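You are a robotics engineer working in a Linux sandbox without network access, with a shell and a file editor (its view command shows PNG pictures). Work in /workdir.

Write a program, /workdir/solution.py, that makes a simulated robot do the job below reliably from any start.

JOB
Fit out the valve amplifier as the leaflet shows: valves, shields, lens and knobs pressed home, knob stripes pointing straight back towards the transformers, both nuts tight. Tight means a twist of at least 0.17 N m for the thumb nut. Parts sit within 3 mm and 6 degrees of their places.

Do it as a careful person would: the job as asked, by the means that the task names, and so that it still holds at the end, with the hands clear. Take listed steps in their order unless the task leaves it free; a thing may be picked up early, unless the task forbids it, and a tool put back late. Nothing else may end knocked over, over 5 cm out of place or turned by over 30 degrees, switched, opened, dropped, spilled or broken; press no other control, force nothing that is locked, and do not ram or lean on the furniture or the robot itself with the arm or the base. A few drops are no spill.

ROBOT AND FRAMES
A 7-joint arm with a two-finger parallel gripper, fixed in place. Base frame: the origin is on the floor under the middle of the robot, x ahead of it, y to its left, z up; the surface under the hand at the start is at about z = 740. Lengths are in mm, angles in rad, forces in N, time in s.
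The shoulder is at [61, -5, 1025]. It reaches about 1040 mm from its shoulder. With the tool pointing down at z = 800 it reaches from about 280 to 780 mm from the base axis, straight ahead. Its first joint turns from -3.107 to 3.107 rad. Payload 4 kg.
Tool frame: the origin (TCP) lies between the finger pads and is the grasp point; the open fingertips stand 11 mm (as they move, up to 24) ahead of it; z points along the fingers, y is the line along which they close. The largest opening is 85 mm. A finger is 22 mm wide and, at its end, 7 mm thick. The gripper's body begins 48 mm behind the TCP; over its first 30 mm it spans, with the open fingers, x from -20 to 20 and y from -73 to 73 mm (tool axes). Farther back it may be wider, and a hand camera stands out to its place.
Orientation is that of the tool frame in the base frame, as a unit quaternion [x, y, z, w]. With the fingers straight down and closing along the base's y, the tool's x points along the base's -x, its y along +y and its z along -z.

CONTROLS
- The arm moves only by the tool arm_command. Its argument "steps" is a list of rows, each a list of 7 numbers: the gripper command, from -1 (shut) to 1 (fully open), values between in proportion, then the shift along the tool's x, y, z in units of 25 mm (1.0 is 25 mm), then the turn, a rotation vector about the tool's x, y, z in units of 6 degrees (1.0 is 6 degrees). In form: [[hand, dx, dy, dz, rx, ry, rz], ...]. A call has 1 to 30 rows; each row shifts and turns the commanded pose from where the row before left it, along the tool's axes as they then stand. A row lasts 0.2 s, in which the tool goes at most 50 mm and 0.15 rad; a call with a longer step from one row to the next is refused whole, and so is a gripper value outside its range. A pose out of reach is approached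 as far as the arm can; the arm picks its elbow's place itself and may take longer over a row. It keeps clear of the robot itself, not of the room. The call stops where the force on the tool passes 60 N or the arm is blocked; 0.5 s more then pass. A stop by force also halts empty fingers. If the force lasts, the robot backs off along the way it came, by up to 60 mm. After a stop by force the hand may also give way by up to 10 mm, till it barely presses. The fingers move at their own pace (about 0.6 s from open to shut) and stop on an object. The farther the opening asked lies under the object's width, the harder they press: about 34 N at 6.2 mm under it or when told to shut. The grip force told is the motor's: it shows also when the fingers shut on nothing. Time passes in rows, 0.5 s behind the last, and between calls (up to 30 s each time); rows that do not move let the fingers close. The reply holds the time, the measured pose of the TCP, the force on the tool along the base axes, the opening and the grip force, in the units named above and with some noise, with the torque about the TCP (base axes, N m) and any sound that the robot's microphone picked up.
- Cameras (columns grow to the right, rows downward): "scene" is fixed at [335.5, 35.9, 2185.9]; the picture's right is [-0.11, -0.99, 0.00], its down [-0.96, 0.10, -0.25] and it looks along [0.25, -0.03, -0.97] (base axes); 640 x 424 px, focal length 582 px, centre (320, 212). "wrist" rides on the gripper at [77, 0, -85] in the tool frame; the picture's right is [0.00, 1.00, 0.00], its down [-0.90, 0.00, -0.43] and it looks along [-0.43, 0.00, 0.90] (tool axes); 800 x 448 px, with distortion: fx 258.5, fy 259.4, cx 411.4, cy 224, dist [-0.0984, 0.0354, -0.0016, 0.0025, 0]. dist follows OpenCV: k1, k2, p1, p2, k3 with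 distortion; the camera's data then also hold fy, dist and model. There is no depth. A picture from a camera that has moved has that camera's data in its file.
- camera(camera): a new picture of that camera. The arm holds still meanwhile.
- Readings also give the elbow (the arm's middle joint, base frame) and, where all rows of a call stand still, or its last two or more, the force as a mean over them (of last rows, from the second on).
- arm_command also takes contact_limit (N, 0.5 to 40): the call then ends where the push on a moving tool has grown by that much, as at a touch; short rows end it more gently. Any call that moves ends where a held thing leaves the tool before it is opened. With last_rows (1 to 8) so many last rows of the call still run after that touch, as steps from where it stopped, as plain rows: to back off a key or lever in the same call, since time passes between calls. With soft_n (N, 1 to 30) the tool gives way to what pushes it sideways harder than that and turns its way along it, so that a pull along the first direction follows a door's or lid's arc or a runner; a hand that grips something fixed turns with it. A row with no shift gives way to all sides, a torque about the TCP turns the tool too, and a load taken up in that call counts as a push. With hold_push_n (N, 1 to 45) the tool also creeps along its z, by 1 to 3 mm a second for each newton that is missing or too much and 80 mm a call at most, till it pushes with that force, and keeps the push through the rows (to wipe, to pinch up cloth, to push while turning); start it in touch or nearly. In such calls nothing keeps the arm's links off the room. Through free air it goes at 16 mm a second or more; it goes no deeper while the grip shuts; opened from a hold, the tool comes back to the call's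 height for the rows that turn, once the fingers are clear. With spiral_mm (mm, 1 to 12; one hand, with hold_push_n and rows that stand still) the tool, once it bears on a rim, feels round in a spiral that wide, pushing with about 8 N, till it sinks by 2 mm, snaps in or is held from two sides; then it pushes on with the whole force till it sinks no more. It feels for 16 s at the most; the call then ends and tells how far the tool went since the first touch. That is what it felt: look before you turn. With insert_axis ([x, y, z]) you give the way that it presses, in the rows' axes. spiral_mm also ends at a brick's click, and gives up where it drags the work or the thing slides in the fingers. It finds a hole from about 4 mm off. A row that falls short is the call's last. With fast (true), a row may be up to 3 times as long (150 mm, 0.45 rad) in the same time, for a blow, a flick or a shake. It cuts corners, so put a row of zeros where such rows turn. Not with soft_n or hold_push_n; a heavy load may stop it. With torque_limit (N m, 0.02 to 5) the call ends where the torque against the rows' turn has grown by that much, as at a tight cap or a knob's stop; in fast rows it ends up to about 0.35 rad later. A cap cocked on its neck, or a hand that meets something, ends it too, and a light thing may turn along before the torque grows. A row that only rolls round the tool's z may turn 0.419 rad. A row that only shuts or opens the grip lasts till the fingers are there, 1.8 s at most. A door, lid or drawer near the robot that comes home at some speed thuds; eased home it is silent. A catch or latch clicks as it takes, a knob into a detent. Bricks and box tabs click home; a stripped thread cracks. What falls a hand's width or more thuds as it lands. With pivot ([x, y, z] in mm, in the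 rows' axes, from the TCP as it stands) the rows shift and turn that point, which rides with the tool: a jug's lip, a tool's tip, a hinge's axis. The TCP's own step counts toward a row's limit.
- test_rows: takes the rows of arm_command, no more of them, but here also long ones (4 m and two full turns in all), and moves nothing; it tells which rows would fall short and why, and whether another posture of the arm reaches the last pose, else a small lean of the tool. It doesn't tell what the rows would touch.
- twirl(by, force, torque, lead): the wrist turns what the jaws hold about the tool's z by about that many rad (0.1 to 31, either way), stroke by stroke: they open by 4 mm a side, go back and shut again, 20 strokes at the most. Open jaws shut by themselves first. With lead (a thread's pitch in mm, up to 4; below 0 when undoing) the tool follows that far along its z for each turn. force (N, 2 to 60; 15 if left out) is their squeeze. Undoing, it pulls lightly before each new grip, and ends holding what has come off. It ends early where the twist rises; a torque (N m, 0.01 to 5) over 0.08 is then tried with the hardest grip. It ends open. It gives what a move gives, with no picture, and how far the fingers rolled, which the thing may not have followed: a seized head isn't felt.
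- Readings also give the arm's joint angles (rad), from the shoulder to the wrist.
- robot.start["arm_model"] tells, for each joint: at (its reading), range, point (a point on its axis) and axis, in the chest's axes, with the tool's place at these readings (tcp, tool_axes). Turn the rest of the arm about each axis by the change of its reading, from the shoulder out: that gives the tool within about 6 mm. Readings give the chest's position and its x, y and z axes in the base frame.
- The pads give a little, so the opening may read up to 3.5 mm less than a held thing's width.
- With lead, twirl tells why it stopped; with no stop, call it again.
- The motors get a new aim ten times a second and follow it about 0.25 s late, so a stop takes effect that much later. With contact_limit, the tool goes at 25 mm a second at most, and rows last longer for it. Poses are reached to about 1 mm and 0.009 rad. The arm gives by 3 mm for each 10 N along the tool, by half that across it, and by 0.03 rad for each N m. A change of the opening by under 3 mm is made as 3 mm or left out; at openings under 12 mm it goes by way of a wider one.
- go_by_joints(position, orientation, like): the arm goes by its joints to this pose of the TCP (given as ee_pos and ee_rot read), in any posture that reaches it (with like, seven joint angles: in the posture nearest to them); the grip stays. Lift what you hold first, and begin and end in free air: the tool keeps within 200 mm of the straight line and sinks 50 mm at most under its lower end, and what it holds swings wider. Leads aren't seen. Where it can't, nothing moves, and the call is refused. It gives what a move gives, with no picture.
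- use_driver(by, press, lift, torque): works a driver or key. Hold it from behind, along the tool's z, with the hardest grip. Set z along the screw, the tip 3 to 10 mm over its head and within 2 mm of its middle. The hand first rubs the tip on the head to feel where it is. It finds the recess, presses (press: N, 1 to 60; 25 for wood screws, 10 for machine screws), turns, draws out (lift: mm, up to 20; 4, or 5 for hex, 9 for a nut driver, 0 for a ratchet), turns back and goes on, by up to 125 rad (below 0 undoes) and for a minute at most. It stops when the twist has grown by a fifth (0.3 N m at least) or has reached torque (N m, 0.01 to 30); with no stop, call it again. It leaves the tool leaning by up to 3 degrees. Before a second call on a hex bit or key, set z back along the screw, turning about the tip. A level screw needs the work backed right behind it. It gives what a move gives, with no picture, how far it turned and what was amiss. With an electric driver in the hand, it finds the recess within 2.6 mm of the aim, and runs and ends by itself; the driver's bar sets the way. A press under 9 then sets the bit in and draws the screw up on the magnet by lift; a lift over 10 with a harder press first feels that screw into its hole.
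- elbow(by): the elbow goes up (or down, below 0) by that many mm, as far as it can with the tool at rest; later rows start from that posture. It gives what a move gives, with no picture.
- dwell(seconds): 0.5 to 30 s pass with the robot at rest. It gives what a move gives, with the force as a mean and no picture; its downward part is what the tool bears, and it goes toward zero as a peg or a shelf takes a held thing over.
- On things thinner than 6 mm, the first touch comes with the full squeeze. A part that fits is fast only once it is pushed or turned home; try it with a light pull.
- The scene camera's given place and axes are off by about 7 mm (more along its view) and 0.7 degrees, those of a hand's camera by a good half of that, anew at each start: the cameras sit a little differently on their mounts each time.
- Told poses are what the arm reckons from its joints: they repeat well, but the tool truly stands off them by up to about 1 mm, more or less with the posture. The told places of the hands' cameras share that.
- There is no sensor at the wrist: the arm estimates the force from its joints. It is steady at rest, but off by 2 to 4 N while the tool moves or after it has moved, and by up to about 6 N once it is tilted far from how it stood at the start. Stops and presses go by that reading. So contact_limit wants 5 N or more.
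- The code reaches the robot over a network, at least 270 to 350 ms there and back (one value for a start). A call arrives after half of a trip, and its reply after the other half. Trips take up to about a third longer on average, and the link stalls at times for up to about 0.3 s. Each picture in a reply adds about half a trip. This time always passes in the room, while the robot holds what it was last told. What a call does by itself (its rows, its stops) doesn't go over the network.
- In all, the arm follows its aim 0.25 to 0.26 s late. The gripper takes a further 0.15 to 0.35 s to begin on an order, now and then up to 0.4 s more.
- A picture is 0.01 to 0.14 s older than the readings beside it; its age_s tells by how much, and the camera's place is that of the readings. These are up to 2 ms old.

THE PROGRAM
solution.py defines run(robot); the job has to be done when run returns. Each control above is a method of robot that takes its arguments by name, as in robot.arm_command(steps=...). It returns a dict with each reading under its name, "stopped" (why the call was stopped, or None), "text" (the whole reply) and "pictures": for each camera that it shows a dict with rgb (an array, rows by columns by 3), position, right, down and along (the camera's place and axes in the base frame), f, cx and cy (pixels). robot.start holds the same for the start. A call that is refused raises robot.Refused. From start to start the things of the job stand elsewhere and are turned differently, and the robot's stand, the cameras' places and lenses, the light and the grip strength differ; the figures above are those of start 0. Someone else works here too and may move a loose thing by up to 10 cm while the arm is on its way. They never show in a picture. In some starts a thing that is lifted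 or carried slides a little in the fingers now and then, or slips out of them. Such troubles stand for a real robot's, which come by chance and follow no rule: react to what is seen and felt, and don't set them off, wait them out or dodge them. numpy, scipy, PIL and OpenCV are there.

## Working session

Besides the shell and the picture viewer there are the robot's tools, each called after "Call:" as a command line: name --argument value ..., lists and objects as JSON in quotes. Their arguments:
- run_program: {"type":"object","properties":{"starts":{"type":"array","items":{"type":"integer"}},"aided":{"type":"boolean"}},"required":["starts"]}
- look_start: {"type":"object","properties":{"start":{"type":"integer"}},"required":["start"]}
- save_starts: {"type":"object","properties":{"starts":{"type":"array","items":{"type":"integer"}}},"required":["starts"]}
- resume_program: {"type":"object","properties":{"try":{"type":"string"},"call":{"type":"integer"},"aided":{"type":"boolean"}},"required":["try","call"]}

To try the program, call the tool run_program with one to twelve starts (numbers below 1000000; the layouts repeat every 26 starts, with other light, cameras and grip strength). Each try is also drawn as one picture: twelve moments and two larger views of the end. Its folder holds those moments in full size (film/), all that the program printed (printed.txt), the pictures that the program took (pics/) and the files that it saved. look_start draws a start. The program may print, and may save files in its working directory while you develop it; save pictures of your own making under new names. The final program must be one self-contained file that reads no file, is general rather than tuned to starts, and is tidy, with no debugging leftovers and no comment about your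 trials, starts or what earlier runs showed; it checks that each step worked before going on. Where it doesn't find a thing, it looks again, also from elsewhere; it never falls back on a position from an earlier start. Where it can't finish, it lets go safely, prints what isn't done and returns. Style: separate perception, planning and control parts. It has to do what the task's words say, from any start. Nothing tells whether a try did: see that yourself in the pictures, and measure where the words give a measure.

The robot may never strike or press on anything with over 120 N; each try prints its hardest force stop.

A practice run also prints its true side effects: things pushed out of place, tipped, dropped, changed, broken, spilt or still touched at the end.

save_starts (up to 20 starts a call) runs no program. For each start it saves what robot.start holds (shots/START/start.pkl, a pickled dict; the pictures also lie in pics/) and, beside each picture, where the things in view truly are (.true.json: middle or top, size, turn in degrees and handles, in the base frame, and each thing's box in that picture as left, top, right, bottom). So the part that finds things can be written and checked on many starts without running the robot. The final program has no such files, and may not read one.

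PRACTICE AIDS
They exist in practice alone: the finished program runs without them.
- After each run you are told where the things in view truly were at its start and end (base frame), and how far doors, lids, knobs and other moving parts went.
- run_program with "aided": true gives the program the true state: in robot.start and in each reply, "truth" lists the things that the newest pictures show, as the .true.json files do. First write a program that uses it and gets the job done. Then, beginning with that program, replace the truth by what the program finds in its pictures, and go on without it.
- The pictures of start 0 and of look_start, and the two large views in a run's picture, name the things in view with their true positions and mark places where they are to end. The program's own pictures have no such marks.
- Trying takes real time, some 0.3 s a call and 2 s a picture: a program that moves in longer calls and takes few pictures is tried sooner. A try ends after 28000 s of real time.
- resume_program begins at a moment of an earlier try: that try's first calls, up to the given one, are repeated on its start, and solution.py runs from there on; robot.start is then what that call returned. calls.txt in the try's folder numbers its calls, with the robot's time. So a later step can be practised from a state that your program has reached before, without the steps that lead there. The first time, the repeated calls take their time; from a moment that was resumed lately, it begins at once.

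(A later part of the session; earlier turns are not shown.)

```bash
cd /workdir; cp -r src tmp/src_036; dev/build.sh solution.py dev/wrap.py; cat dev/wrap.py; cat dev/build.sh
```

```text
# ---- development wrapper: logs every call so that a try can be replayed ----
import pickle as _pickle, time as _time


class _Logged:
    def __init__(self, robot):
        self._robot, self.Refused, self.start = robot, robot.Refused, robot.start
        self._file = open("log.pkl", "wb")
        self._n = 0
        self._save("start", {}, robot.start)

    def _save(self, name, args, reply):
        if isinstance(reply, dict) and reply.get("pictures"):
            reply = dict(reply, pictures={c: dict(p, rgb=None) for c, p in reply["pictures"].items()})
        _pickle.dump((self._n, name, args, reply), self._file)
        self._file.flush()

    def __getattr__(self, name):
        def call(**args):
            self._n += 1
            try:
                reply = getattr(self._robot, name)(**args)
            except self.Refused as refusal:
                self._save(name, args, str(refusal))
                raise
            self._save(name, args, reply)
            if isinstance(reply, dict) and reply.get("time_s", 0) > globals().get("DEV_LIMIT", 4200):
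                raise SystemExit("dev time limit")
            return reply
        return call


_plain_run = run


def run(robot):
    try:
        _plain_run(_Logged(robot))
    except SystemExit as e:
        print(e)
    import resource
    open("say.txt", "a").write("peak MB %d\n" % (resource.getrusage(resource.RUSAGE_SELF).ru_maxrss / 1024))


import builtins as _b, traceback as _tb
_LOG = [None]


def _say(self, *words):
    with open("say.txt", "a") as f:
        _b.print(getattr(self.arm.robot, "_n", 0), *words, file=f)


if "Job" in globals():
    Job.say = _say
    Arm.say = lambda self, *w: _say(type("J", (), {"arm": self})(), *w)
#!/bin/bash
# build.sh OUT [extra files]
cd /workdir; out=$1; shift; cat src/a*.py src/b*.py src/c*.py src/d*.py $(ls src/e*.py 2>/dev/null) "$@" > $out
```

Call:
run_program --starts '[16,18,20,21,22,24,25,49]' --aided true

```text
start 16: the program ran to its end; ended at 2054 s after 889 calls; force stops 0; side effects: none; picture: runs/036_start16/film.png
truly, at the start (base frame, mm): valve amplifier middle [625.0, -360.0, 821.0], turned -90.0 degrees; valve guard middle [695.0, -689.0, 757.0], turned -116.0 degrees; small valve middle [674.0, -118.0, 750.0], turned -67.0 degrees; small valve middle [763.0, -110.0, 750.0], turned 127.0 degrees; small valve middle [638.0, 123.0, 750.0], turned 166.0 degrees; output valve middle [581.0, 96.0, 755.0], turned -106.0 degrees; output valve middle [440.0, -389.0, 755.0], turned 76.0 degrees; rectifier valve middle [716.0, 103.0, 758.0], turned -84.0 degrees; valve shield middle [738.0, 26.0, 754.0], turned 76.0 degrees; valve shield middle [400.0, -15.0, 754.0], turned 32.0 degrees; valve shield middle [459.0, -226.0, 754.0], turned -74.0 degrees; amplifier knob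 middle [561.0, -569.0, 748.0], turned 134.0 degrees; amplifier knob middle [485.0, -560.0, 748.0], turned -129.0 degrees; amplifier knob middle [469.0, -668.0, 748.0], turned -109.0 degrees; amplifier knob middle [404.0, -758.0, 748.0], turned 93.0 degrees; lamp lens middle [565.0, -700.0, 748.0], turned -137.0 degrees
truly, at the end (base frame, mm): valve amplifier middle [625.0, -360.0, 821.0], turned -90.0 degrees; valve guard middle [637.0, -360.0, 889.0], turned -90.0 degrees; small valve middle [584.0, -345.0, 813.0], turned 91.0 degrees; small valve middle [583.0, -285.0, 813.0], turned 99.0 degrees; small valve middle [583.0, -406.0, 813.0], turned 112.0 degrees; output valve middle [638.0, -360.0, 829.0], turned 104.0 degrees; output valve middle [638.0, -298.0, 829.0], turned 87.0 degrees; rectifier valve middle [637.0, -422.0, 831.0], turned 107.0 degrees; valve shield middle [583.0, -285.0, 819.0], turned 122.0 degrees; valve shield middle [583.0, -345.0, 819.0], turned -156.0 degrees; valve shield middle [583.0, -405.0, 819.0], turned -152.0 degrees; amplifier knob middle [540.0, -376.0, 803.0], turned -89.0 degrees; amplifier knob middle [540.0, -438.0, 803.0], turned -91.0 degrees; amplifier knob middle [540.0, -314.0, 803.0], turned -89.0 degrees; amplifier knob middle [540.0, -252.0, 803.0], turned -90.0 degrees; lamp lens middle [540.0, -484.0, 802.0], turned -106.0 degrees
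All parts are fitted and both nuts are tight.

start 18: the program ran to its end; ended at 1806 s after 695 calls; force stops 0; side effects: none; picture: runs/036_start18/film.png
truly, at the start (base frame, mm): valve amplifier middle [625.0, -160.0, 821.0], turned -90.0 degrees; valve guard middle [682.0, -478.0, 757.0], turned -85.0 degrees; small valve middle [460.0, 112.0, 750.0], turned -77.0 degrees; small valve middle [479.0, -171.0, 750.0], turned -25.0 degrees; small valve middle [521.0, 276.0, 750.0], turned 17.0 degrees; output valve middle [418.0, -63.0, 755.0], turned 167.0 degrees; output valve middle [686.0, 323.0, 755.0], turned -97.0 degrees; rectifier valve middle [670.0, 187.0, 758.0], turned 60.0 degrees; valve shield middle [715.0, 245.0, 754.0], turned -14.0 degrees; valve shield middle [855.0, 120.0, 754.0], turned -166.0 degrees; valve shield middle [774.0, 88.0, 754.0], turned -27.0 degrees; amplifier knob middle [532.0, -364.0, 748.0], turned -31.0 degrees; amplifier knob middle [405.0, -338.0, 748.0], turned -154.0 degrees; amplifier knob middle [485.0, -531.0, 748.0], turned -103.0 degrees; amplifier knob middle [568.0, -515.0, 748.0], turned 155.0 degrees; lamp lens middle [551.0, -596.0, 748.0], turned 148.0 degrees
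truly, at the end (base frame, mm): valve amplifier middle [625.0, -160.0, 821.0], turned -90.0 degrees; valve guard middle [637.0, -160.0, 889.0], turned -90.0 degrees; small valve middle [583.0, -205.0, 813.0], turned 132.0 degrees; small valve middle [583.0, -145.0, 813.0], turned 105.0 degrees; small valve middle [583.0, -85.0, 813.0], turned 37.0 degrees; output valve middle [637.0, -160.0, 829.0], turned 107.0 degrees; output valve middle [637.0, -98.0, 829.0], turned 78.0 degrees; rectifier valve middle [637.0, -222.0, 831.0], turned 89.0 degrees; valve shield middle [583.0, -205.0, 819.0], turned -119.0 degrees; valve shield middle [583.0, -85.0, 819.0], turned 105.0 degrees; valve shield middle [583.0, -145.0, 819.0], turned 107.0 degrees; amplifier knob middle [540.0, -176.0, 803.0], turned -89.0 degrees; amplifier knob middle [540.0, -238.0, 803.0], turned -90.0 degrees; amplifier knob middle [540.0, -114.0, 803.0], turned -90.0 degrees; amplifier knob middle [540.0, -52.0, 803.0], turned -88.0 degrees; lamp lens middle [540.0, -284.0, 802.0], turned -137.0 degrees
All parts are fitted and both nuts are tight.

start 20: the program ran to its end; ended at 1633 s after 698 calls; force stops 0; side effects: none; picture: runs/036_start20/film.png
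truly, at the start (base frame, mm): valve amplifier middle [625.0, -10.0, 821.0], turned -90.0 degrees; valve guard middle [764.0, -344.0, 757.0], turned -82.0 degrees; small valve middle [743.0, 260.0, 750.0], turned -175.0 degrees; small valve middle [356.0, 292.0, 750.0], turned -11.0 degrees; small valve middle [650.0, 335.0, 750.0], turned -124.0 degrees; output valve middle [675.0, 230.0, 755.0], turned 167.0 degrees; output valve middle [416.0, 80.0, 755.0], turned -67.0 degrees; rectifier valve middle [369.0, 215.0, 758.0], turned 26.0 degrees; valve shield middle [740.0, 416.0, 754.0], turned -78.0 degrees; valve shield middle [840.0, 367.0, 754.0], turned -51.0 degrees; valve shield middle [629.0, 446.0, 754.0], turned -149.0 degrees; amplifier knob middle [472.0, -184.0, 748.0], turned 97.0 degrees; amplifier knob middle [430.0, -267.0, 748.0], turned 120.0 degrees; amplifier knob middle [503.0, -291.0, 748.0], turned -89.0 degrees; amplifier knob middle [671.0, -471.0, 748.0], turned 154.0 degrees; lamp lens middle [648.0, -304.0, 748.0], turned -89.0 degrees
truly, at the end (base frame, mm): valve amplifier middle [625.0, -10.0, 821.0], turned -90.0 degrees; valve guard middle [638.0, -9.0, 889.0], turned -90.0 degrees; small valve middle [583.0, 5.0, 813.0], turned 76.0 degrees; small valve middle [583.0, 65.0, 813.0], turned 36.0 degrees; small valve middle [583.0, -55.0, 813.0], turned 147.0 degrees; output valve middle [637.0, -10.0, 829.0], turned 119.0 degrees; output valve middle [638.0, 53.0, 829.0], turned 123.0 degrees; rectifier valve middle [637.0, -72.0, 831.0], turned -31.0 degrees; valve shield middle [583.0, -55.0, 819.0], turned -136.0 degrees; valve shield middle [583.0, 5.0, 819.0], turned -131.0 degrees; valve shield middle [583.0, 65.0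, 819.0], turned 126.0 degrees; amplifier knob middle [540.0, 98.0, 803.0], turned -91.0 degrees; amplifier knob middle [540.0, -88.0, 803.0], turned -91.0 degrees; amplifier knob middle [540.0, 36.0, 803.0], turned -89.0 degrees; amplifier knob middle [540.0, -26.0, 803.0], turned -89.0 degrees; lamp lens middle [540.0, -134.0, 802.0], turned -74.0 degrees
All parts are fitted and both nuts are tight.

start 21: the program ran to its end; ended at 2058 s after 809 calls; force stops 0; side effects: none; picture: runs/036_start21/film.png
truly, at the start (base frame, mm): valve amplifier middle [725.0, -10.0, 821.0], turned -90.0 degrees; valve guard middle [783.0, -322.0, 757.0], turned -88.0 degrees; small valve middle [568.0, 276.0, 750.0], turned 116.0 degrees; small valve middle [663.0, 440.0, 750.0], turned -9.0 degrees; small valve middle [562.0, 107.0, 750.0], turned 43.0 degrees; output valve middle [574.0, 408.0, 755.0], turned 109.0 degrees; output valve middle [490.0, -16.0, 755.0], turned -89.0 degrees; rectifier valve middle [762.0, 333.0, 758.0], turned 137.0 degrees; valve shield middle [534.0, 189.0, 754.0], turned -153.0 degrees; valve shield middle [974.0, 239.0, 754.0], turned -26.0 degrees; valve shield middle [910.0, 344.0, 754.0], turned -147.0 degrees; amplifier knob middle [531.0, -159.0, 748.0], turned 97.0 degrees; amplifier knob middle [520.0, -221.0, 748.0], turned -104.0 degrees; amplifier knob middle [690.0, -203.0, 748.0], turned -69.0 degrees; amplifier knob middle [557.0, -271.0, 748.0], turned -25.0 degrees; lamp lens middle [561.0, -367.0, 748.0], turned 173.0 degrees
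truly, at the end (base frame, mm): valve amplifier middle [725.0, -10.0, 821.0], turned -90.0 degrees; valve guard middle [737.0, -10.0, 889.0], turned -90.0 degrees; small valve middle [683.0, -55.0, 813.0], turned 43.0 degrees; small valve middle [682.0, 5.0, 813.0], turned 112.0 degrees; small valve middle [683.0, 65.0, 813.0], turned 49.0 degrees; output valve middle [738.0, -9.0, 829.0], turned 107.0 degrees; output valve middle [737.0, 52.0, 829.0], turned 137.0 degrees; rectifier valve middle [737.0, -72.0, 831.0], turned 72.0 degrees; valve shield middle [683.0, 65.0, 819.0], turned 127.0 degrees; valve shield middle [683.0, 5.0, 819.0], turned 45.0 degrees; valve shield middle [683.0, -55.0, 819.0], turned -132.0 degrees; amplifier knob middle [640.0, 98.0, 803.0], turned -90.0 degrees; amplifier knob middle [640.0, -88.0, 803.0], turned -90.0 degrees; amplifier knob middle [640.0, -26.0, 803.0], turned -91.0 degrees; amplifier knob middle [640.0, 36.0, 803.0], turned -90.0 degrees; lamp lens middle [640.0, -134.0, 802.0], turned -172.0 degrees
All parts are fitted and both nuts are tight.

start 22: the program ran to its end; ended at 4201 s after 2525 calls; force stops 0; side effects: amp nut0 is still touched; picture: runs/036_start22/film.png
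truly, at the start (base frame, mm): valve amplifier middle [675.0, -60.0, 821.0], turned -90.0 degrees; valve guard middle [761.0, -416.0, 757.0], turned -82.0 degrees; small valve middle [532.0, 126.0, 750.0], turned -6.0 degrees; small valve middle [494.0, -87.0, 750.0], turned 159.0 degrees; small valve middle [752.0, 177.0, 750.0], turned 46.0 degrees; output valve middle [524.0, 15.0, 755.0], turned -42.0 degrees; output valve middle [849.0, 393.0, 755.0], turned -150.0 degrees; rectifier valve middle [640.0, 405.0, 758.0], turned -43.0 degrees; valve shield middle [440.0, 135.0, 754.0], turned -35.0 degrees; valve shield middle [731.0, 331.0, 754.0], turned 133.0 degrees; valve shield middle [463.0, 388.0, 754.0], turned 170.0 degrees; amplifier knob middle [461.0, -212.0, 748.0], turned -75.0 degrees; amplifier knob middle [670.0, -379.0, 748.0], turned -136.0 degrees; amplifier knob middle [555.0, -399.0, 748.0], turned -66.0 degrees; amplifier knob middle [536.0, -354.0, 748.0], turned 91.0 degrees; lamp lens middle [627.0, -369.0, 748.0], turned -35.0 degrees
truly, at the end (base frame, mm): valve amplifier middle [675.0, -60.0, 821.0], turned -90.0 degrees; valve guard middle [687.0, -59.0, 889.0], turned -90.0 degrees; small valve middle [633.0, -45.0, 813.0], turned 30.0 degrees; small valve middle [634.0, -104.0, 814.0], turned 118.0 degrees; small valve middle [633.0, 15.0, 813.0], turned 42.0 degrees; output valve middle [687.0, -60.0, 829.0], turned 107.0 degrees; output valve middle [687.0, 2.0, 829.0], turned 166.0 degrees; rectifier valve middle [687.0, -122.0, 831.0], turned 90.0 degrees; valve shield middle [633.0, -105.0, 819.0], turned -150.0 degrees; valve shield middle [633.0, 15.0, 819.0], turned 133.0 degrees; valve shield middle [633.0,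 -45.0, 819.0], turned 149.0 degrees; amplifier knob middle [461.0, -212.0, 748.0], turned -75.0 degrees; amplifier knob middle [670.0, -379.0, 748.0], turned -136.0 degrees; amplifier knob middle [555.0, -399.0, 748.0], turned -66.0 degrees; amplifier knob middle [536.0, -354.0, 748.0], turned 91.0 degrees; lamp lens middle [627.0, -369.0, 748.0], turned -35.0 degrees
dev time limit

start 24: the program ran to its end; ended at 3401 s after 1410 calls; force stops 0; side effects: none; picture: runs/036_start24/film.png
truly, at the start (base frame, mm): valve amplifier middle [625.0, -260.0, 821.0], turned -90.0 degrees; valve guard middle [708.0, -596.0, 757.0], turned -97.0 degrees; small valve middle [752.0, -44.0, 750.0], turned 131.0 degrees; small valve middle [608.0, -61.0, 750.0], turned -106.0 degrees; small valve middle [497.0, 63.0, 750.0], turned -49.0 degrees; output valve middle [743.0, 24.0, 755.0], turned -103.0 degrees; output valve middle [463.0, 110.0, 755.0], turned -108.0 degrees; rectifier valve middle [409.0, -189.0, 758.0], turned -22.0 degrees; valve shield middle [719.0, 167.0, 754.0], turned -165.0 degrees; valve shield middle [448.0, 67.0, 754.0], turned 81.0 degrees; valve shield middle [436.0, -15.0, 754.0], turned 146.0 degrees; amplifier knob middle [524.0, -454.0, 748.0], turned -22.0 degrees; amplifier knob middle [441.0, -509.0, 748.0], turned -141.0 degrees; amplifier knob middle [637.0, -675.0, 748.0], turned -141.0 degrees; amplifier knob middle [513.0, -546.0, 748.0], turned -43.0 degrees; lamp lens middle [481.0, -698.0, 748.0], turned 152.0 degrees
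truly, at the end (base frame, mm): valve amplifier middle [625.0, -260.0, 821.0], turned -90.0 degrees; valve guard middle [637.0, -259.0, 889.0], turned -90.0 degrees; small valve middle [583.0, -245.0, 813.0], turned 110.0 degrees; small valve middle [583.0, -305.0, 813.0], turned -120.0 degrees; output valve middle [637.0, -198.0, 829.0], turned 79.0 degrees; output valve middle [638.0, -260.0, 829.0], turned 77.0 degrees; rectifier valve middle [637.0, -322.0, 831.0], turned 91.0 degrees; valve shield middle [583.0, -185.0, 819.0], turned 125.0 degrees; valve shield middle [583.0, -245.0, 819.0], turned 135.0 degrees; valve shield middle [583.0, -305.0, 819.0], turned -150.0 degrees; amplifier knob middle [347.0, -464.0, 751.0], turned -21.0 degrees; amplifier knob middle [540.0, -338.0, 803.0], turned -91.0 degrees; amplifier knob middle [540.0, -214.0, 803.0], turned -90.0 degrees; amplifier knob middle [540.0, -276.0, 803.0], turned -87.0 degrees; lamp lens middle [481.0, -698.0, 748.0], turned 152.0 degrees; thumb nut middle [637.0, -372.0, 899.0], turned -158.0 degrees
Stopped: a knob could not be found or fitted
Not fitted: knob, lamp lens

start 25: the program ran to its end; ended at 1857 s after 755 calls; force stops 0; side effects: none; picture: runs/036_start25/film.png
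truly, at the start (base frame, mm): valve amplifier middle [526.0, -32.0, 821.0], turned 10.0 degrees; valve guard middle [652.0, -347.0, 757.0], turned -79.0 degrees; small valve middle [683.0, 149.0, 750.0], turned 164.0 degrees; small valve middle [445.0, 277.0, 750.0], turned -58.0 degrees; small valve middle [680.0, 210.0, 750.0], turned 6.0 degrees; output valve middle [590.0, 415.0, 755.0], turned -118.0 degrees; output valve middle [481.0, 236.0, 755.0], turned -109.0 degrees; rectifier valve middle [919.0, 271.0, 758.0], turned -85.0 degrees; valve shield middle [763.0, 176.0, 754.0], turned -180.0 degrees; valve shield middle [773.0, 406.0, 754.0], turned 64.0 degrees; valve shield middle [747.0, 238.0, 754.0], turned 39.0 degrees; amplifier knob middle [556.0, -213.0, 748.0], turned -42.0 degrees; amplifier knob middle [441.0, -221.0, 748.0], turned 80.0 degrees; amplifier knob middle [537.0, -409.0, 748.0], turned 162.0 degrees; amplifier knob middle [578.0, -507.0, 748.0], turned 131.0 degrees; lamp lens middle [642.0, -557.0, 748.0], turned -46.0 degrees
truly, at the end (base frame, mm): valve amplifier middle [526.0, -32.0, 821.0], turned 10.0 degrees; valve guard middle [523.0, -20.0, 889.0], turned 10.0 degrees; output valve middle [463.0, -32.0, 829.0], turned -161.0 degrees; output valve middle [524.0, -20.0, 829.0], turned 176.0 degrees; rectifier valve middle [585.0, -10.0, 831.0], turned -169.0 degrees; valve shield middle [577.0, -66.0, 819.0], turned -102.0 degrees; valve shield middle [459.0, -86.0, 819.0], turned -133.0 degrees; valve shield middle [518.0, -76.0, 819.0], turned 43.0 degrees; amplifier knob middle [556.0, -113.0, 803.0], turned 10.0 degrees; amplifier knob middle [617.0, -103.0, 803.0], turned 10.0 degrees; amplifier knob middle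 [495.0, -124.0, 803.0], turned 10.0 degrees; amplifier knob middle [434.0, -134.0, 803.0], turned 12.0 degrees; lamp lens middle [663.0, -95.0, 802.0], turned 24.0 degrees; thumb nut middle [414.0, -39.0, 899.0], turned -146.0 degrees; thumb nut middle [634.0, -1.0, 899.0], turned 94.0 degrees; leaflet middle [923.0, -74.0, 983.0], turned -89.0 degrees
All parts are fitted and both nuts are tight.

start 49: the program ran to its end; ended at 1925 s after 760 calls; force stops 0; side effects: none; picture: runs/036_start49/film.png
truly, at the start (base frame, mm): valve amplifier middle [704.0, 5.0, 821.0], turned 6.0 degrees; valve guard middle [777.0, -268.0, 757.0], turned -113.0 degrees; small valve middle [740.0, 247.0, 772.0], turned 132.0 degrees; small valve middle [875.0, 224.0, 750.0], turned 49.0 degrees; small valve middle [637.0, 232.0, 750.0], turned 164.0 degrees; output valve middle [766.0, 451.0, 755.0], turned 91.0 degrees; output valve middle [796.0, 225.0, 755.0], turned -164.0 degrees; rectifier valve middle [592.0, 450.0, 758.0], turned 140.0 degrees; valve shield middle [533.0, 316.0, 754.0], turned 177.0 degrees; valve shield middle [882.0, 288.0, 754.0], turned -31.0 degrees; valve shield middle [836.0, 353.0, 754.0], turned 5.0 degrees; amplifier knob middle [670.0, -231.0, 748.0], turned -85.0 degrees; amplifier knob middle [674.0, -182.0, 748.0], turned -132.0 degrees; amplifier knob middle [553.0, -292.0, 748.0], turned -52.0 degrees; amplifier knob middle [669.0, -495.0, 748.0], turned -56.0 degrees; lamp lens middle [639.0, -398.0, 748.0], turned -86.0 degrees
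truly, at the end (base frame, mm): valve amplifier middle [704.0, 5.0, 821.0], turned 6.0 degrees; valve guard middle [703.0, 17.0, 889.0], turned 7.0 degrees; output valve middle [703.0, 18.0, 829.0], turned 107.0 degrees; rectifier valve middle [764.0, 24.0, 831.0], turned -103.0 degrees; valve shield middle [753.0, -32.0, 819.0], turned -101.0 degrees; valve shield middle [634.0, -45.0, 819.0], turned -114.0 degrees; valve shield middle [694.0, -38.0, 819.0], turned -145.0 degrees; amplifier knob middle [668.0, -84.0, 803.0], turned 5.0 degrees; amplifier knob middle [729.0, -77.0, 803.0], turned 7.0 degrees; amplifier knob middle [791.0, -71.0, 803.0], turned 5.0 degrees; lamp lens middle [837.0, -66.0, 802.0], turned -59.0 degrees; thumb nut middle [591.0, 5.0, 899.0], turned -86.0 degrees; thumb nut middle [814.0, 29.0, 899.0], turned -83.0 degrees; leaflet middle [1026.0, -15.0, 983.0], turned -89.0 degrees; guard rest middle [777.0, -268.0, 747.0], turned -113.0 degrees; valve rack middle [710.0, 287.0, 749.0], turned -90.0 degrees
All parts are fitted and both nuts are tight.
```

```bash
cd /workdir; grep -n "thumb nut" runs/036_start22/say.txt; awk '/valve guard/{f=1} f' runs/036_start22/say.txt | cut -c1-110 | head -150
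```

```text
87:443 thumb nut (112, 12) fit [ 441. -153.] 3.2
91:463 thumb nut (112, 12) fit [ 417. -141.] 3.3
129:590 thumb nut (112, 12) fit [396. 421.] 3.2
167:718 thumb nut (112, 12) fit [395. 421.] 3.2
205:847 thumb nut (112, 12) fit [395. 421.] 3.2
245:962 thumb nut search
246:991 thumb nut (112, 12) fit [562. 295.] 3.0
296:1135 thumb nut (112, 12) fit [394. 419.] 3.2
334:1264 thumb nut (112, 12) fit [396. 419.] 3.2
372:1386 thumb nut (112, 12) fit [396. 420.] 3.2
412:1502 thumb nut search
413:1531 thumb nut (112, 12) fit [614. 229.] 3.0
451:1655 thumb nut (112, 12) fit [ 406. -330.] 3.2
489:1781 thumb nut (112, 12) fit [395. 420.] 3.3
529:1911 thumb nut (112, 12) fit [ 405. -330.] 3.3
569:2041 thumb nut (112, 12) fit [395. 421.] 3.4
607:2168 thumb nut (112, 12) fit [ 405. -329.] 3.4
645:2292 thumb nut (112, 12) fit [ 406. -331.] 3.5
685:2421 thumb nut (112, 12) fit [ 405. -329.] 3.8
420 valve guard (0, 12) fit [ 760. -415.] 2.9
425   seen 0.88 moved 1.3 0
430   gap 0.4 off [-1.4  0.1 -0.7]
437   touch [ 0.   0.5 -0. ]
439    push 10 0.0
440   press [-0.1  0.4 -0. ] False
443 thumb nut (112, 12) fit [ 441. -153.] 3.2
448   seen 0.87 moved 0.3 0
453   gap 0.1 off [ 0.2 -0.3  0. ]
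455   lost 0.0 [ 440. -153.  896.]
463 thumb nut (112, 12) fit [ 417. -141.] 3.3
467   seen 0.74 moved 0.6 0
472   gap 0.1 off [0.  0.2 0.4]
479   touch [ 0.1 -0.3 10.3]
482    push 11 0.1
483   press [ 0.2 -0.2 10.3] False
486   touch [ 0.6 -1.9 10.2]
489   touch [-0.7  2.2 10.2]
492   touch [ 1.4  0.5 10.2]
495   touch [-0.7 -1.6 10.2]
498   touch [ 0.7  1.4 10.2]
501   touch [-1.5  0.1 10.2]
503   touch [-0.3  0.1 10.2]
506   touch [ 0.3 -1.8 10. ]
509   touch [-0.6  1.9 10.1]
512   touch [ 1.5 -0.9 10.1]
515   touch [-0.7 -1.9 10.3]
518   touch [ 0.6  1.8 10. ]
521   touch [-1.9  0.5 10.3]
524   touch [ 2.  -1.9 10.2]
526   touch [ 0.5 -2.8 10.1]
529   touch [-0.3  3.2 10.2]
532   touch [-2.4  2.  10.3]
535   touch [ 1.6 -2.9 10.1]
537   touch [-1.7  2.5 10.1]
540   touch [ 2.2  0.7 10.2]
543   touch [-2.3 -1.6 10. ]
546   touch [ 3.9 -0.3 10. ]
549   touch [-1.8 -2.5 10.1]
552   touch [ 2.   3.1 10.2]
555   touch [-3.2 -0.1  9.9]
558   touch [ 4.2 -4.  10.1]
561   touch [ 0.4 -4.3 10. ]
564   touch [-0.4  4.4  9.9]
567   touch [-3.1  2.9 10.1]
570   touch [ 4.4 -2.4 10.2]
573   touch [-1.1 -5.3 10.2]
579   laid [-0.2  0.2 -0.9]
590 thumb nut (112, 12) fit [396. 421.] 3.2
594   seen 0.74 moved 0.7 0
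599   gap -0.2 off [ 0.4 -0.1 -0.9]
607   touch [ 0.9 -0.2 11.3]
609    push 10 0.1
610   press [-0.2 -0.1 11.3] False
613   touch [ 0.5 -2.1 11.2]
616   touch [-0.2  1.9 11.3]
619   touch [ 1.8 -0.3 11.3]
622   touch [-1.7 -0.3 11.2]
624   touch [ 1.   0.6 11.1]
627   touch [-1.5  0.9 11.4]
630   touch [-0.3  0.2 11.2]
633   touch [ 0.5 -1.5 11.2]
636   touch [ 0.3  1.2 11.2]
639   touch [ 1.2 -0.4 11.3]
642   touch [-1.7 -0.2 11.2]
645   touch [ 1.2  0.8 11.4]
648   touch [-1.7  0.9 11.2]
651   touch [ 2.4 -3.5 11.2]
654   touch [-1.9 -2.7 11.2]
657   touch [ 1.3  2.5 11.3]
659   touch [-1.6  2.5 11.4]
662   touch [-0.3 -4.3 11.3]
665   touch [ 0.3  3.4 11.1]
668   touch [ 2.5 -0.5 11.5]
671   touch [-2.4  0.2 11.5]
674   touch [ 2.9 -2.5 11.4]
677   touch [-3.5 -2.3 11.2]
680   touch [ 2.5  1.2 11.4]
683   touch [-3.1  2.4 11.4]
686   touch [ 1.  -3.8 11.2]
689   touch [-1.9 -4.3 11.2]
692   touch [ 1.8  4.5 11.2]
695   touch [-0.4  4.  11.1]
698   touch [ 2.8 -3.7 11.2]
701   touch [-2.8 -2.8 11.2]
707   laid [0.3 0.8 3.1]
718 thumb nut (112, 12) fit [395. 421.] 3.2
722   seen 0.79 moved 0.8 0
727   gap -0.2 off [-0.7  0.1  0.7]
734   touch [ 0.8 -0.7 10.9]
737    push 10 0.1
738   press [ 0.4 -0.3 10.9] False
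741   touch [ 1.3 -1.  10.9]
744   touch [-1.5  0.9 10.6]
747   touch [ 1.7  0.4 10.9]
750   touch [ 0.1 -1.6 10.8]
753   touch [ 0.7  1.4 10.8]
756   touch [-1.5 -0.6 11. ]
759   touch [-0.3  0.2 10.7]
762   touch [ 1.7 -1.2 10.8]
765   touch [-1.6  1.5 10.7]
768   touch [ 1.7  0.2 10.7]
770   touch [ 0.  -1.5 10.8]
773   touch [-0.2  1.5 10.7]
776   touch [-1.1 -0.6 10.9]
779   touch [ 3.  -0.6 10.8]
782   touch [ 0.4 -3.1 10.8]
785   touch [-1.   2.2 11.1]
788   touch [-2.8  0.2 10.9]
791   touch [ 2.2 -2.4 10.6]
794   touch [-3.2  1.1 10.9]
797   touch [ 1.4  2.2 10.6]
800   touch [-1.5 -2.5 10.8]
803   touch [ 2.8  1.  10.7]
806   touch [-0.2 -3.6 10.7]
809   touch [ 0.9  3.8 11. ]
812   touch [-3.2 -1.5 10.7]
815   touch [ 4.9 -1.5 10.6]
818   touch [ 2.  -4.  10.6]
821   touch [-2.2  3.2 10.7]
824   touch [-3.8  2.2 10.9]
827   touch [ 5.4  0.7 10.7]
830   touch [ 0.  -4.9 10.7]
836   laid [-0.3  0.7 -0.2]
847 thumb nut (112, 12) fit [395. 421.] 3.2
851   seen 0.75 moved 0.6 0
856   gap -0.2 off [ 0.5 -0.2  0.3]
864   touch [ 0.1  0.4 10.4]
866    push 10 0.1
867   press [ 0.3  0.2 10.4] False
870   touch [-0.8 -1.9 10.3]
873   touch [ 0.8  1.6 10.2]
876   touch [ 1.1 -1.8 10.2]
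879   touch [-1.3 -0.5 10.1]
882   touch [ 2.4  0.7 10.3]
885   touch [-0.8  1.3 10.2]
888   touch [ 0.5 -0.4 10.3]
891   touch [-0.4 -1.5 10. ]
893   touch [ 0.4  1.7 10.2]
896   touch [ 1.5 -1.6 10. ]
899   touch [-1.5 -0.1 10. ]
902   touch [ 2.1  0.3 10.2]
905   touch [-1.   1.5 10.1]
908   touch [ 0.3 -2.9 10. ]
911   touch [-2.3 -2.3 10. ]
913   touch [ 1.9  2.2 10.1]
916   touch [-0.7  3.  10.4]
919   touch [-1.1 -3.2 10.1]
922   touch [1.9 3.4 9.9]
925   touch [ 2.5 -1.8 10. ]
```

```bash
cd /workdir; awk '/ knob /{f=1} f' runs/036_start24/say.txt | cut -c1-110 | head -120
```

```text
612 knob (78, -85) fit [ 440. -510.] 2.5
617   seen 0.87 moved 0.2 0
622   gap 0.0 off [-0.2  0.1 -0. ]
627   stripe 2.5
630   touch [-0.1 -0.   0. ]
631   stripe -0.5
635    push 16 1.2
636   press [-0.1  0.1 -1.2] True
639 knob (16, -85) fit [ 524. -454.] 3.4
644   seen 0.81 moved 0.6 0
649   gap 0.4 off [ 0.3  0.7 -0.3]
651   lost 0.0 [ 522. -455.  952.]
659 knob (16, -85) fit [ 465. -468.] 3.2
663   seen 0.81 moved 1.2 0
668   gap 0.4 off [-0.4 -0.5  1.1]
673   stripe None
678   laid [-0.8 -0.6 -0.7]
689 knob (16, -85) fit [ 345. -451.] 2.9
693   seen 0.80 moved 0.8 0
698   gap 0.4 off [-0.1  0.2 -0.5]
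703   stripe None
708   laid [ 0.1  0.4 -1.2]
719 knob (16, -85) fit [ 345. -451.] 3.9
723   seen 0.83 moved 0.1 0
728   gap 0.7 off [ 0.4 -0.5  0.3]
733   stripe 11.0
736   touch [0.3 0.1 9.3]
738    push 12 0.1
739   press [0.4 0.1 9.3] False
740   spiral [ 2.  -8.9  5.3] False
741   stripe None
747    push 39 0.2
748   press [ 2.  -7.7  5.3] False
753   laid [-0.3 -0.4 -1.9]
764 knob (16, -85) fit [ 342. -452.] 4.3
768   seen 0.80 moved 0.2 0
773   gap 0.4 off [-0.9  0.7  0. ]
778   stripe None
783   laid [-0.5  0.3 -1.4]
794 knob (16, -85) fit [ 340. -451.] 4.5
798   seen 0.86 moved 0.9 0
802   gap 0.0 off [-0.  -0.1 -0.5]
807   stripe None
812   laid [-0.8  0.5 -1.5]
823 knob (16, -85) fit [ 341. -455.] 4.4
827   seen 0.81 moved 0.7 0
832   gap 0.4 off [0.9 0.3 0.2]
837   stripe None
842   laid [-0.4 -0.1 -1.6]
853 knob (16, -85) fit [ 340. -451.] 4.5
858   seen 0.81 moved 0.1 0
863   gap 0.4 off [ 0.1  0.9 -0.2]
868   stripe None
873   laid [ 0.8 -0.1 -1.2]
884 knob (16, -85) fit [ 346. -453.] 4.5
888   seen 0.79 moved 0.3 0
893   gap 5.9 off [-0.   0.1 -0.9]
904 knob (16, -85) fit [ 346. -453.] 4.8
908   seen 0.86 moved 1.3 0
913   gap 0.0 off [-0.4 -0.2  0.5]
916   refused [-0.8  0.5  0.   1.4  0.4  1.2  1.6] [-0.7  0.4  0.   1.5 -0.4  1.  -2. ]
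920   stripe None
925   laid [ 0.3 -0.6 -0.9]
936 knob (16, -85) fit [ 393. -344.] 5.0
940   seen 0.81 moved 0.7 0
945   gap 4.8 off [0.6 0.3 0.3]
956 knob (16, -85) fit [ 392. -344.] 4.2
960   seen 0.79 moved 0.2 0
960   plan lost
962 knob (16, -85) fit [ 392. -345.] 5.2
967   seen 0.79 moved 0.1 0
972   gap 5.5 off [-0.3  0.2 -0.4]
983 knob (16, -85) fit [ 513. -547.] 4.8
987   seen 0.85 moved 1.1 0
991   gap 0.0 off [0.2 0.1 0.1]
996   stripe -2.5
999   touch [-1.   0.9  9.5]
1001    push 1 5.8
1002   press [-0.7  0.6  3.6] False
1003   stripe 3.5
1005   stripe -3.0
1007   stripe 0.5
1012    push 19 4.5
1013   press [-0.7  0.5 -0.6] True
1016 knob (-46, -85) fit [ 637. -676.] 4.3
1021   seen 0.80 moved 0.0 0
1026   gap 0.0 off [-0.1 -0.5  0.5]
1031   stripe 0.5
1034   touch [0.5 0.5 1.5]
1035   stripe 0.0
1039    push 23 1.5
1040   press [ 0.6  0.5 -0. ] True
1043 knob (-108, -85) fit [ 392. -344.] 2.7
1048   seen 0.79 moved 0.6 0
1053   gap 4.4 off [ 0.5 -0.7 -0.8]
1064 knob (-108, -85) fit [ 393. -348.] 2.5
1068   seen 0.77 moved 0.9 0
1068   plan lost
1070 knob (-108, -85) fit [ 394. -348.] 2.7
1074   seen 0.79 moved 1.0 0
1079   gap 5.2 off [1.6 0.5 1.6]
1090 knob (-108, -85) fit [ 394. -350.] 2.8
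1094   seen 0.83 moved 1.0 0
1099   gap 0.4 off [0.  1.2 0.4]
1104   stripe None
1109   laid [ 0.3  0.  -1.6]
1117 knob (-108, -85) fit [395. 313.] 2.6
1121   seen 0.77 moved 1.0 0
1126   gap -5.6 off [ 0.6  0.6 -0.5]
1137 knob (-108, -85) fit [386. 310.] 2.6
1141   seen 0.80 moved 1.2 0
1146   gap -5.2 off [-0.2  0.  -0.8]
1154 knob (-108, -85) fit [394. 316.] 2.6
1158   seen 0.86 moved 0.6 0
1163   gap 0.4 off [ 0.2 -0.  -0.9]
1168   stripe None
1173   laid [-0.2  0.7 -1.3]
1184 knob (-108, -85) fit [ 343. -449.] 2.5
1188   seen 0.80 moved 0.6 0
1193   gap 0.4 off [-0.1 -0.6 -0.8]
```

```bash
cd /workdir; cat tmp/r14.py; python tmp/r14.py runs/036_start22 470 510 nut 2>&1 | cut -c1-220 | head -60; cat src/d_control.py
```

```text
import sys; sys.path.insert(0,'.')
from dev.data import *
d=sys.argv[1]; a,b_=int(sys.argv[2]),int(sys.argv[3]); what=sys.argv[4]
L,V,amp=replay(d)
for n,name,args,r in L:
    if a<=n<=b_ and isinstance(r,dict) and 'ee_rot' in r and r.get('truth'):
        tool=Pose(Rotation.from_quat(r['ee_rot']).as_matrix(),r['ee_pos'])
        ts=[t for t in r['truth'] if what in t['name']]
        if not ts: continue
        t=min(ts,key=lambda t:np.linalg.norm(tool.p-t['centre']))
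        print(n,name[:5],tool.p.round(1),tool.axis.round(2),t['centre'],'tilt',t.get('tilt'),t['yaw'],'intool',tool.inverse()(t['centre']).round(1),'amp',amp.inverse()(t['centre']).round(1),r['finger_gap'],np.round(r['wrist_force']))


# ======================================================================================
# Control
# ======================================================================================


class Arm:
    """Sends moves to the robot and keeps its latest readings."""

    def __init__(self, robot):
        self.robot = robot
        self.opening = FULL_OPENING
        self.sounds = ""
        self.note(robot.start)

    def note(self, reply):
        """Keeps a reply's readings; False if its call was stopped."""
        self.pose = Pose(Rotation.from_quat(reply["ee_rot"]).as_matrix(), reply["ee_pos"])
        self.joints = np.array(reply["joint angles"])
        self.gap, self.force = reply["finger_gap"], np.array(reply["wrist_force"])
        self.text = reply.get("text", "")
        self.sounds += "".join(line for line in self.text.splitlines() if line.startswith("heard"))
        return not reply.get("stopped")

    def row(self, shift=(0, 0, 0), rotation=(0, 0, 0)):
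        return [self.opening / FULL_OPENING * 2 - 1, *(float(v) / 25 for v in shift),
                *(math.degrees(v) / 6 for v in rotation)]

    def rows(self, start, goal, step):
        rotation = Rotation.from_matrix(start.R.T @ goal.R).as_rotvec()
        shift = goal.p - start.p
        count = math.ceil(max(np.linalg.norm(shift) / step, np.linalg.norm(rotation) / 0.12, 1))
        frames = start.R @ Rotation.from_rotvec(np.outer(np.arange(count) / count, rotation)).as_matrix()
        return [self.row(R.T @ shift / count, rotation / count) for R in frames]

    def run_rows(self, rows, **options):
        return all(self.note(self.robot.arm_command(steps=rows[first:first + 30], **options))
                   for first in range(0, len(rows), 30))

    def follow(self, poses, step=25.0, **options):
        """Moves in straight lines through some poses; False if the move was stopped."""
        legs = itertools.pairwise([self.pose, *poses])
        return self.run_rows([row for start, goal in legs for row in self.rows(start, goal, step)], **options)

    def settle(self, goal):
        """Takes out what is left between the tool and a pose that it has all but reached."""
        if np.linalg.norm(goal.p - self.pose.p) > 0.5 or np.trace(goal.R.T @ self.pose.R) < 3 - 0.005 ** 2:
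            self.follow([goal], 10.0)

    def feel_to(self, goal, limit=8.0):
        """Moves slowly to a pose; False if the tool touched something first."""
        return self.follow([goal], 4.0, contact_limit=limit)

    def swing(self, way, posture):
        """Goes by the joints to the last of some poses, or through them all if that is refused; False if stopped."""
        try:
            return self.note(self.robot.go_by_joints(position=way[-1].p.tolist(), like=posture.tolist(),
                                                     orientation=Rotation.from_matrix(way[-1].R).as_quat().tolist()))
        except self.robot.Refused:
            self.say("  refused", self.joints.round(1), posture.round(1))
            return self.follow(way)

    def set_opening(self, opening):
        if opening != self.opening:
            self.opening = float(opening)
            self.run_rows([self.row()])

    def holds(self, kind):
        return kind.width - 4.5 < self.gap < kind.width + 2.5

    @property
    def snapped(self):
        return "snap" in self.sounds

    def press_down(self, line, unloaded, least, most, floor):
        """Pushes the held part down a line, harder as it yields, till it snaps home; then eases off.

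        The arm bends under a push, so each short step also steers the tool back to the line.
        """
        aim, touch = self.pose, self.pose.p[2]
        for _ in range(16):
            step = line.at_height(self.pose.p[2] - 3)
            aim = aim @ self.pose.inverse() @ step
            if not self.follow([step]):
                return
            enough = min(least + 8 * (touch - self.pose.p[2]), most)
            if self.snapped or self.force[2] - unloaded > enough or self.pose.p[2] < floor:
                break
        self.say("   push", round(self.force[2] - unloaded), round(touch - self.pose.p[2], 1))
        self.run_rows(self.rows(aim, self.pose, 25.0))

    def spiral_in(self, width, force):
        """Feels round on a rim for the hole, and presses the held part into it."""
        self.run_rows([self.row()] * 2, hold_push_n=force, spiral_mm=width, insert_axis=(-Z @ self.pose.R).tolist())

    def twist(self, angle, about):
        """Turns the held part about the upright through a point."""
        pivot = self.pose.inverse()(about).tolist()
        self.run_rows([self.row(rotation=Z @ self.pose.R * angle / 4)] * 4, pivot=pivot)

    def drag(self, touch, by):
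        """Comes down to bear lightly on what it touches at about a pose, moves level, and rises again."""
        for depth in (3, 5, 7):
            self.follow([touch.shifted(-depth * Z)], 1.5)
            if self.pose.p[2] > touch.p[2] - depth + 1.2:
                break
        self.follow([self.pose.shifted(by)], 3.0)
        self.follow([self.pose.shifted(10 * Z)], 2.0)

    def screw_down(self, angle, torque, pitch):
        """Turns a nut clockwise by about this angle, and ends open; True if the twist rose to the torque."""
        self.note(self.robot.twirl(by=angle, force=15, torque=torque, lead=pitch))
        self.opening = self.gap
        return "rose to the torque" in self.text

    def picture(self):
        return self.robot.camera(camera="wrist")["pictures"]["wrist"]
```

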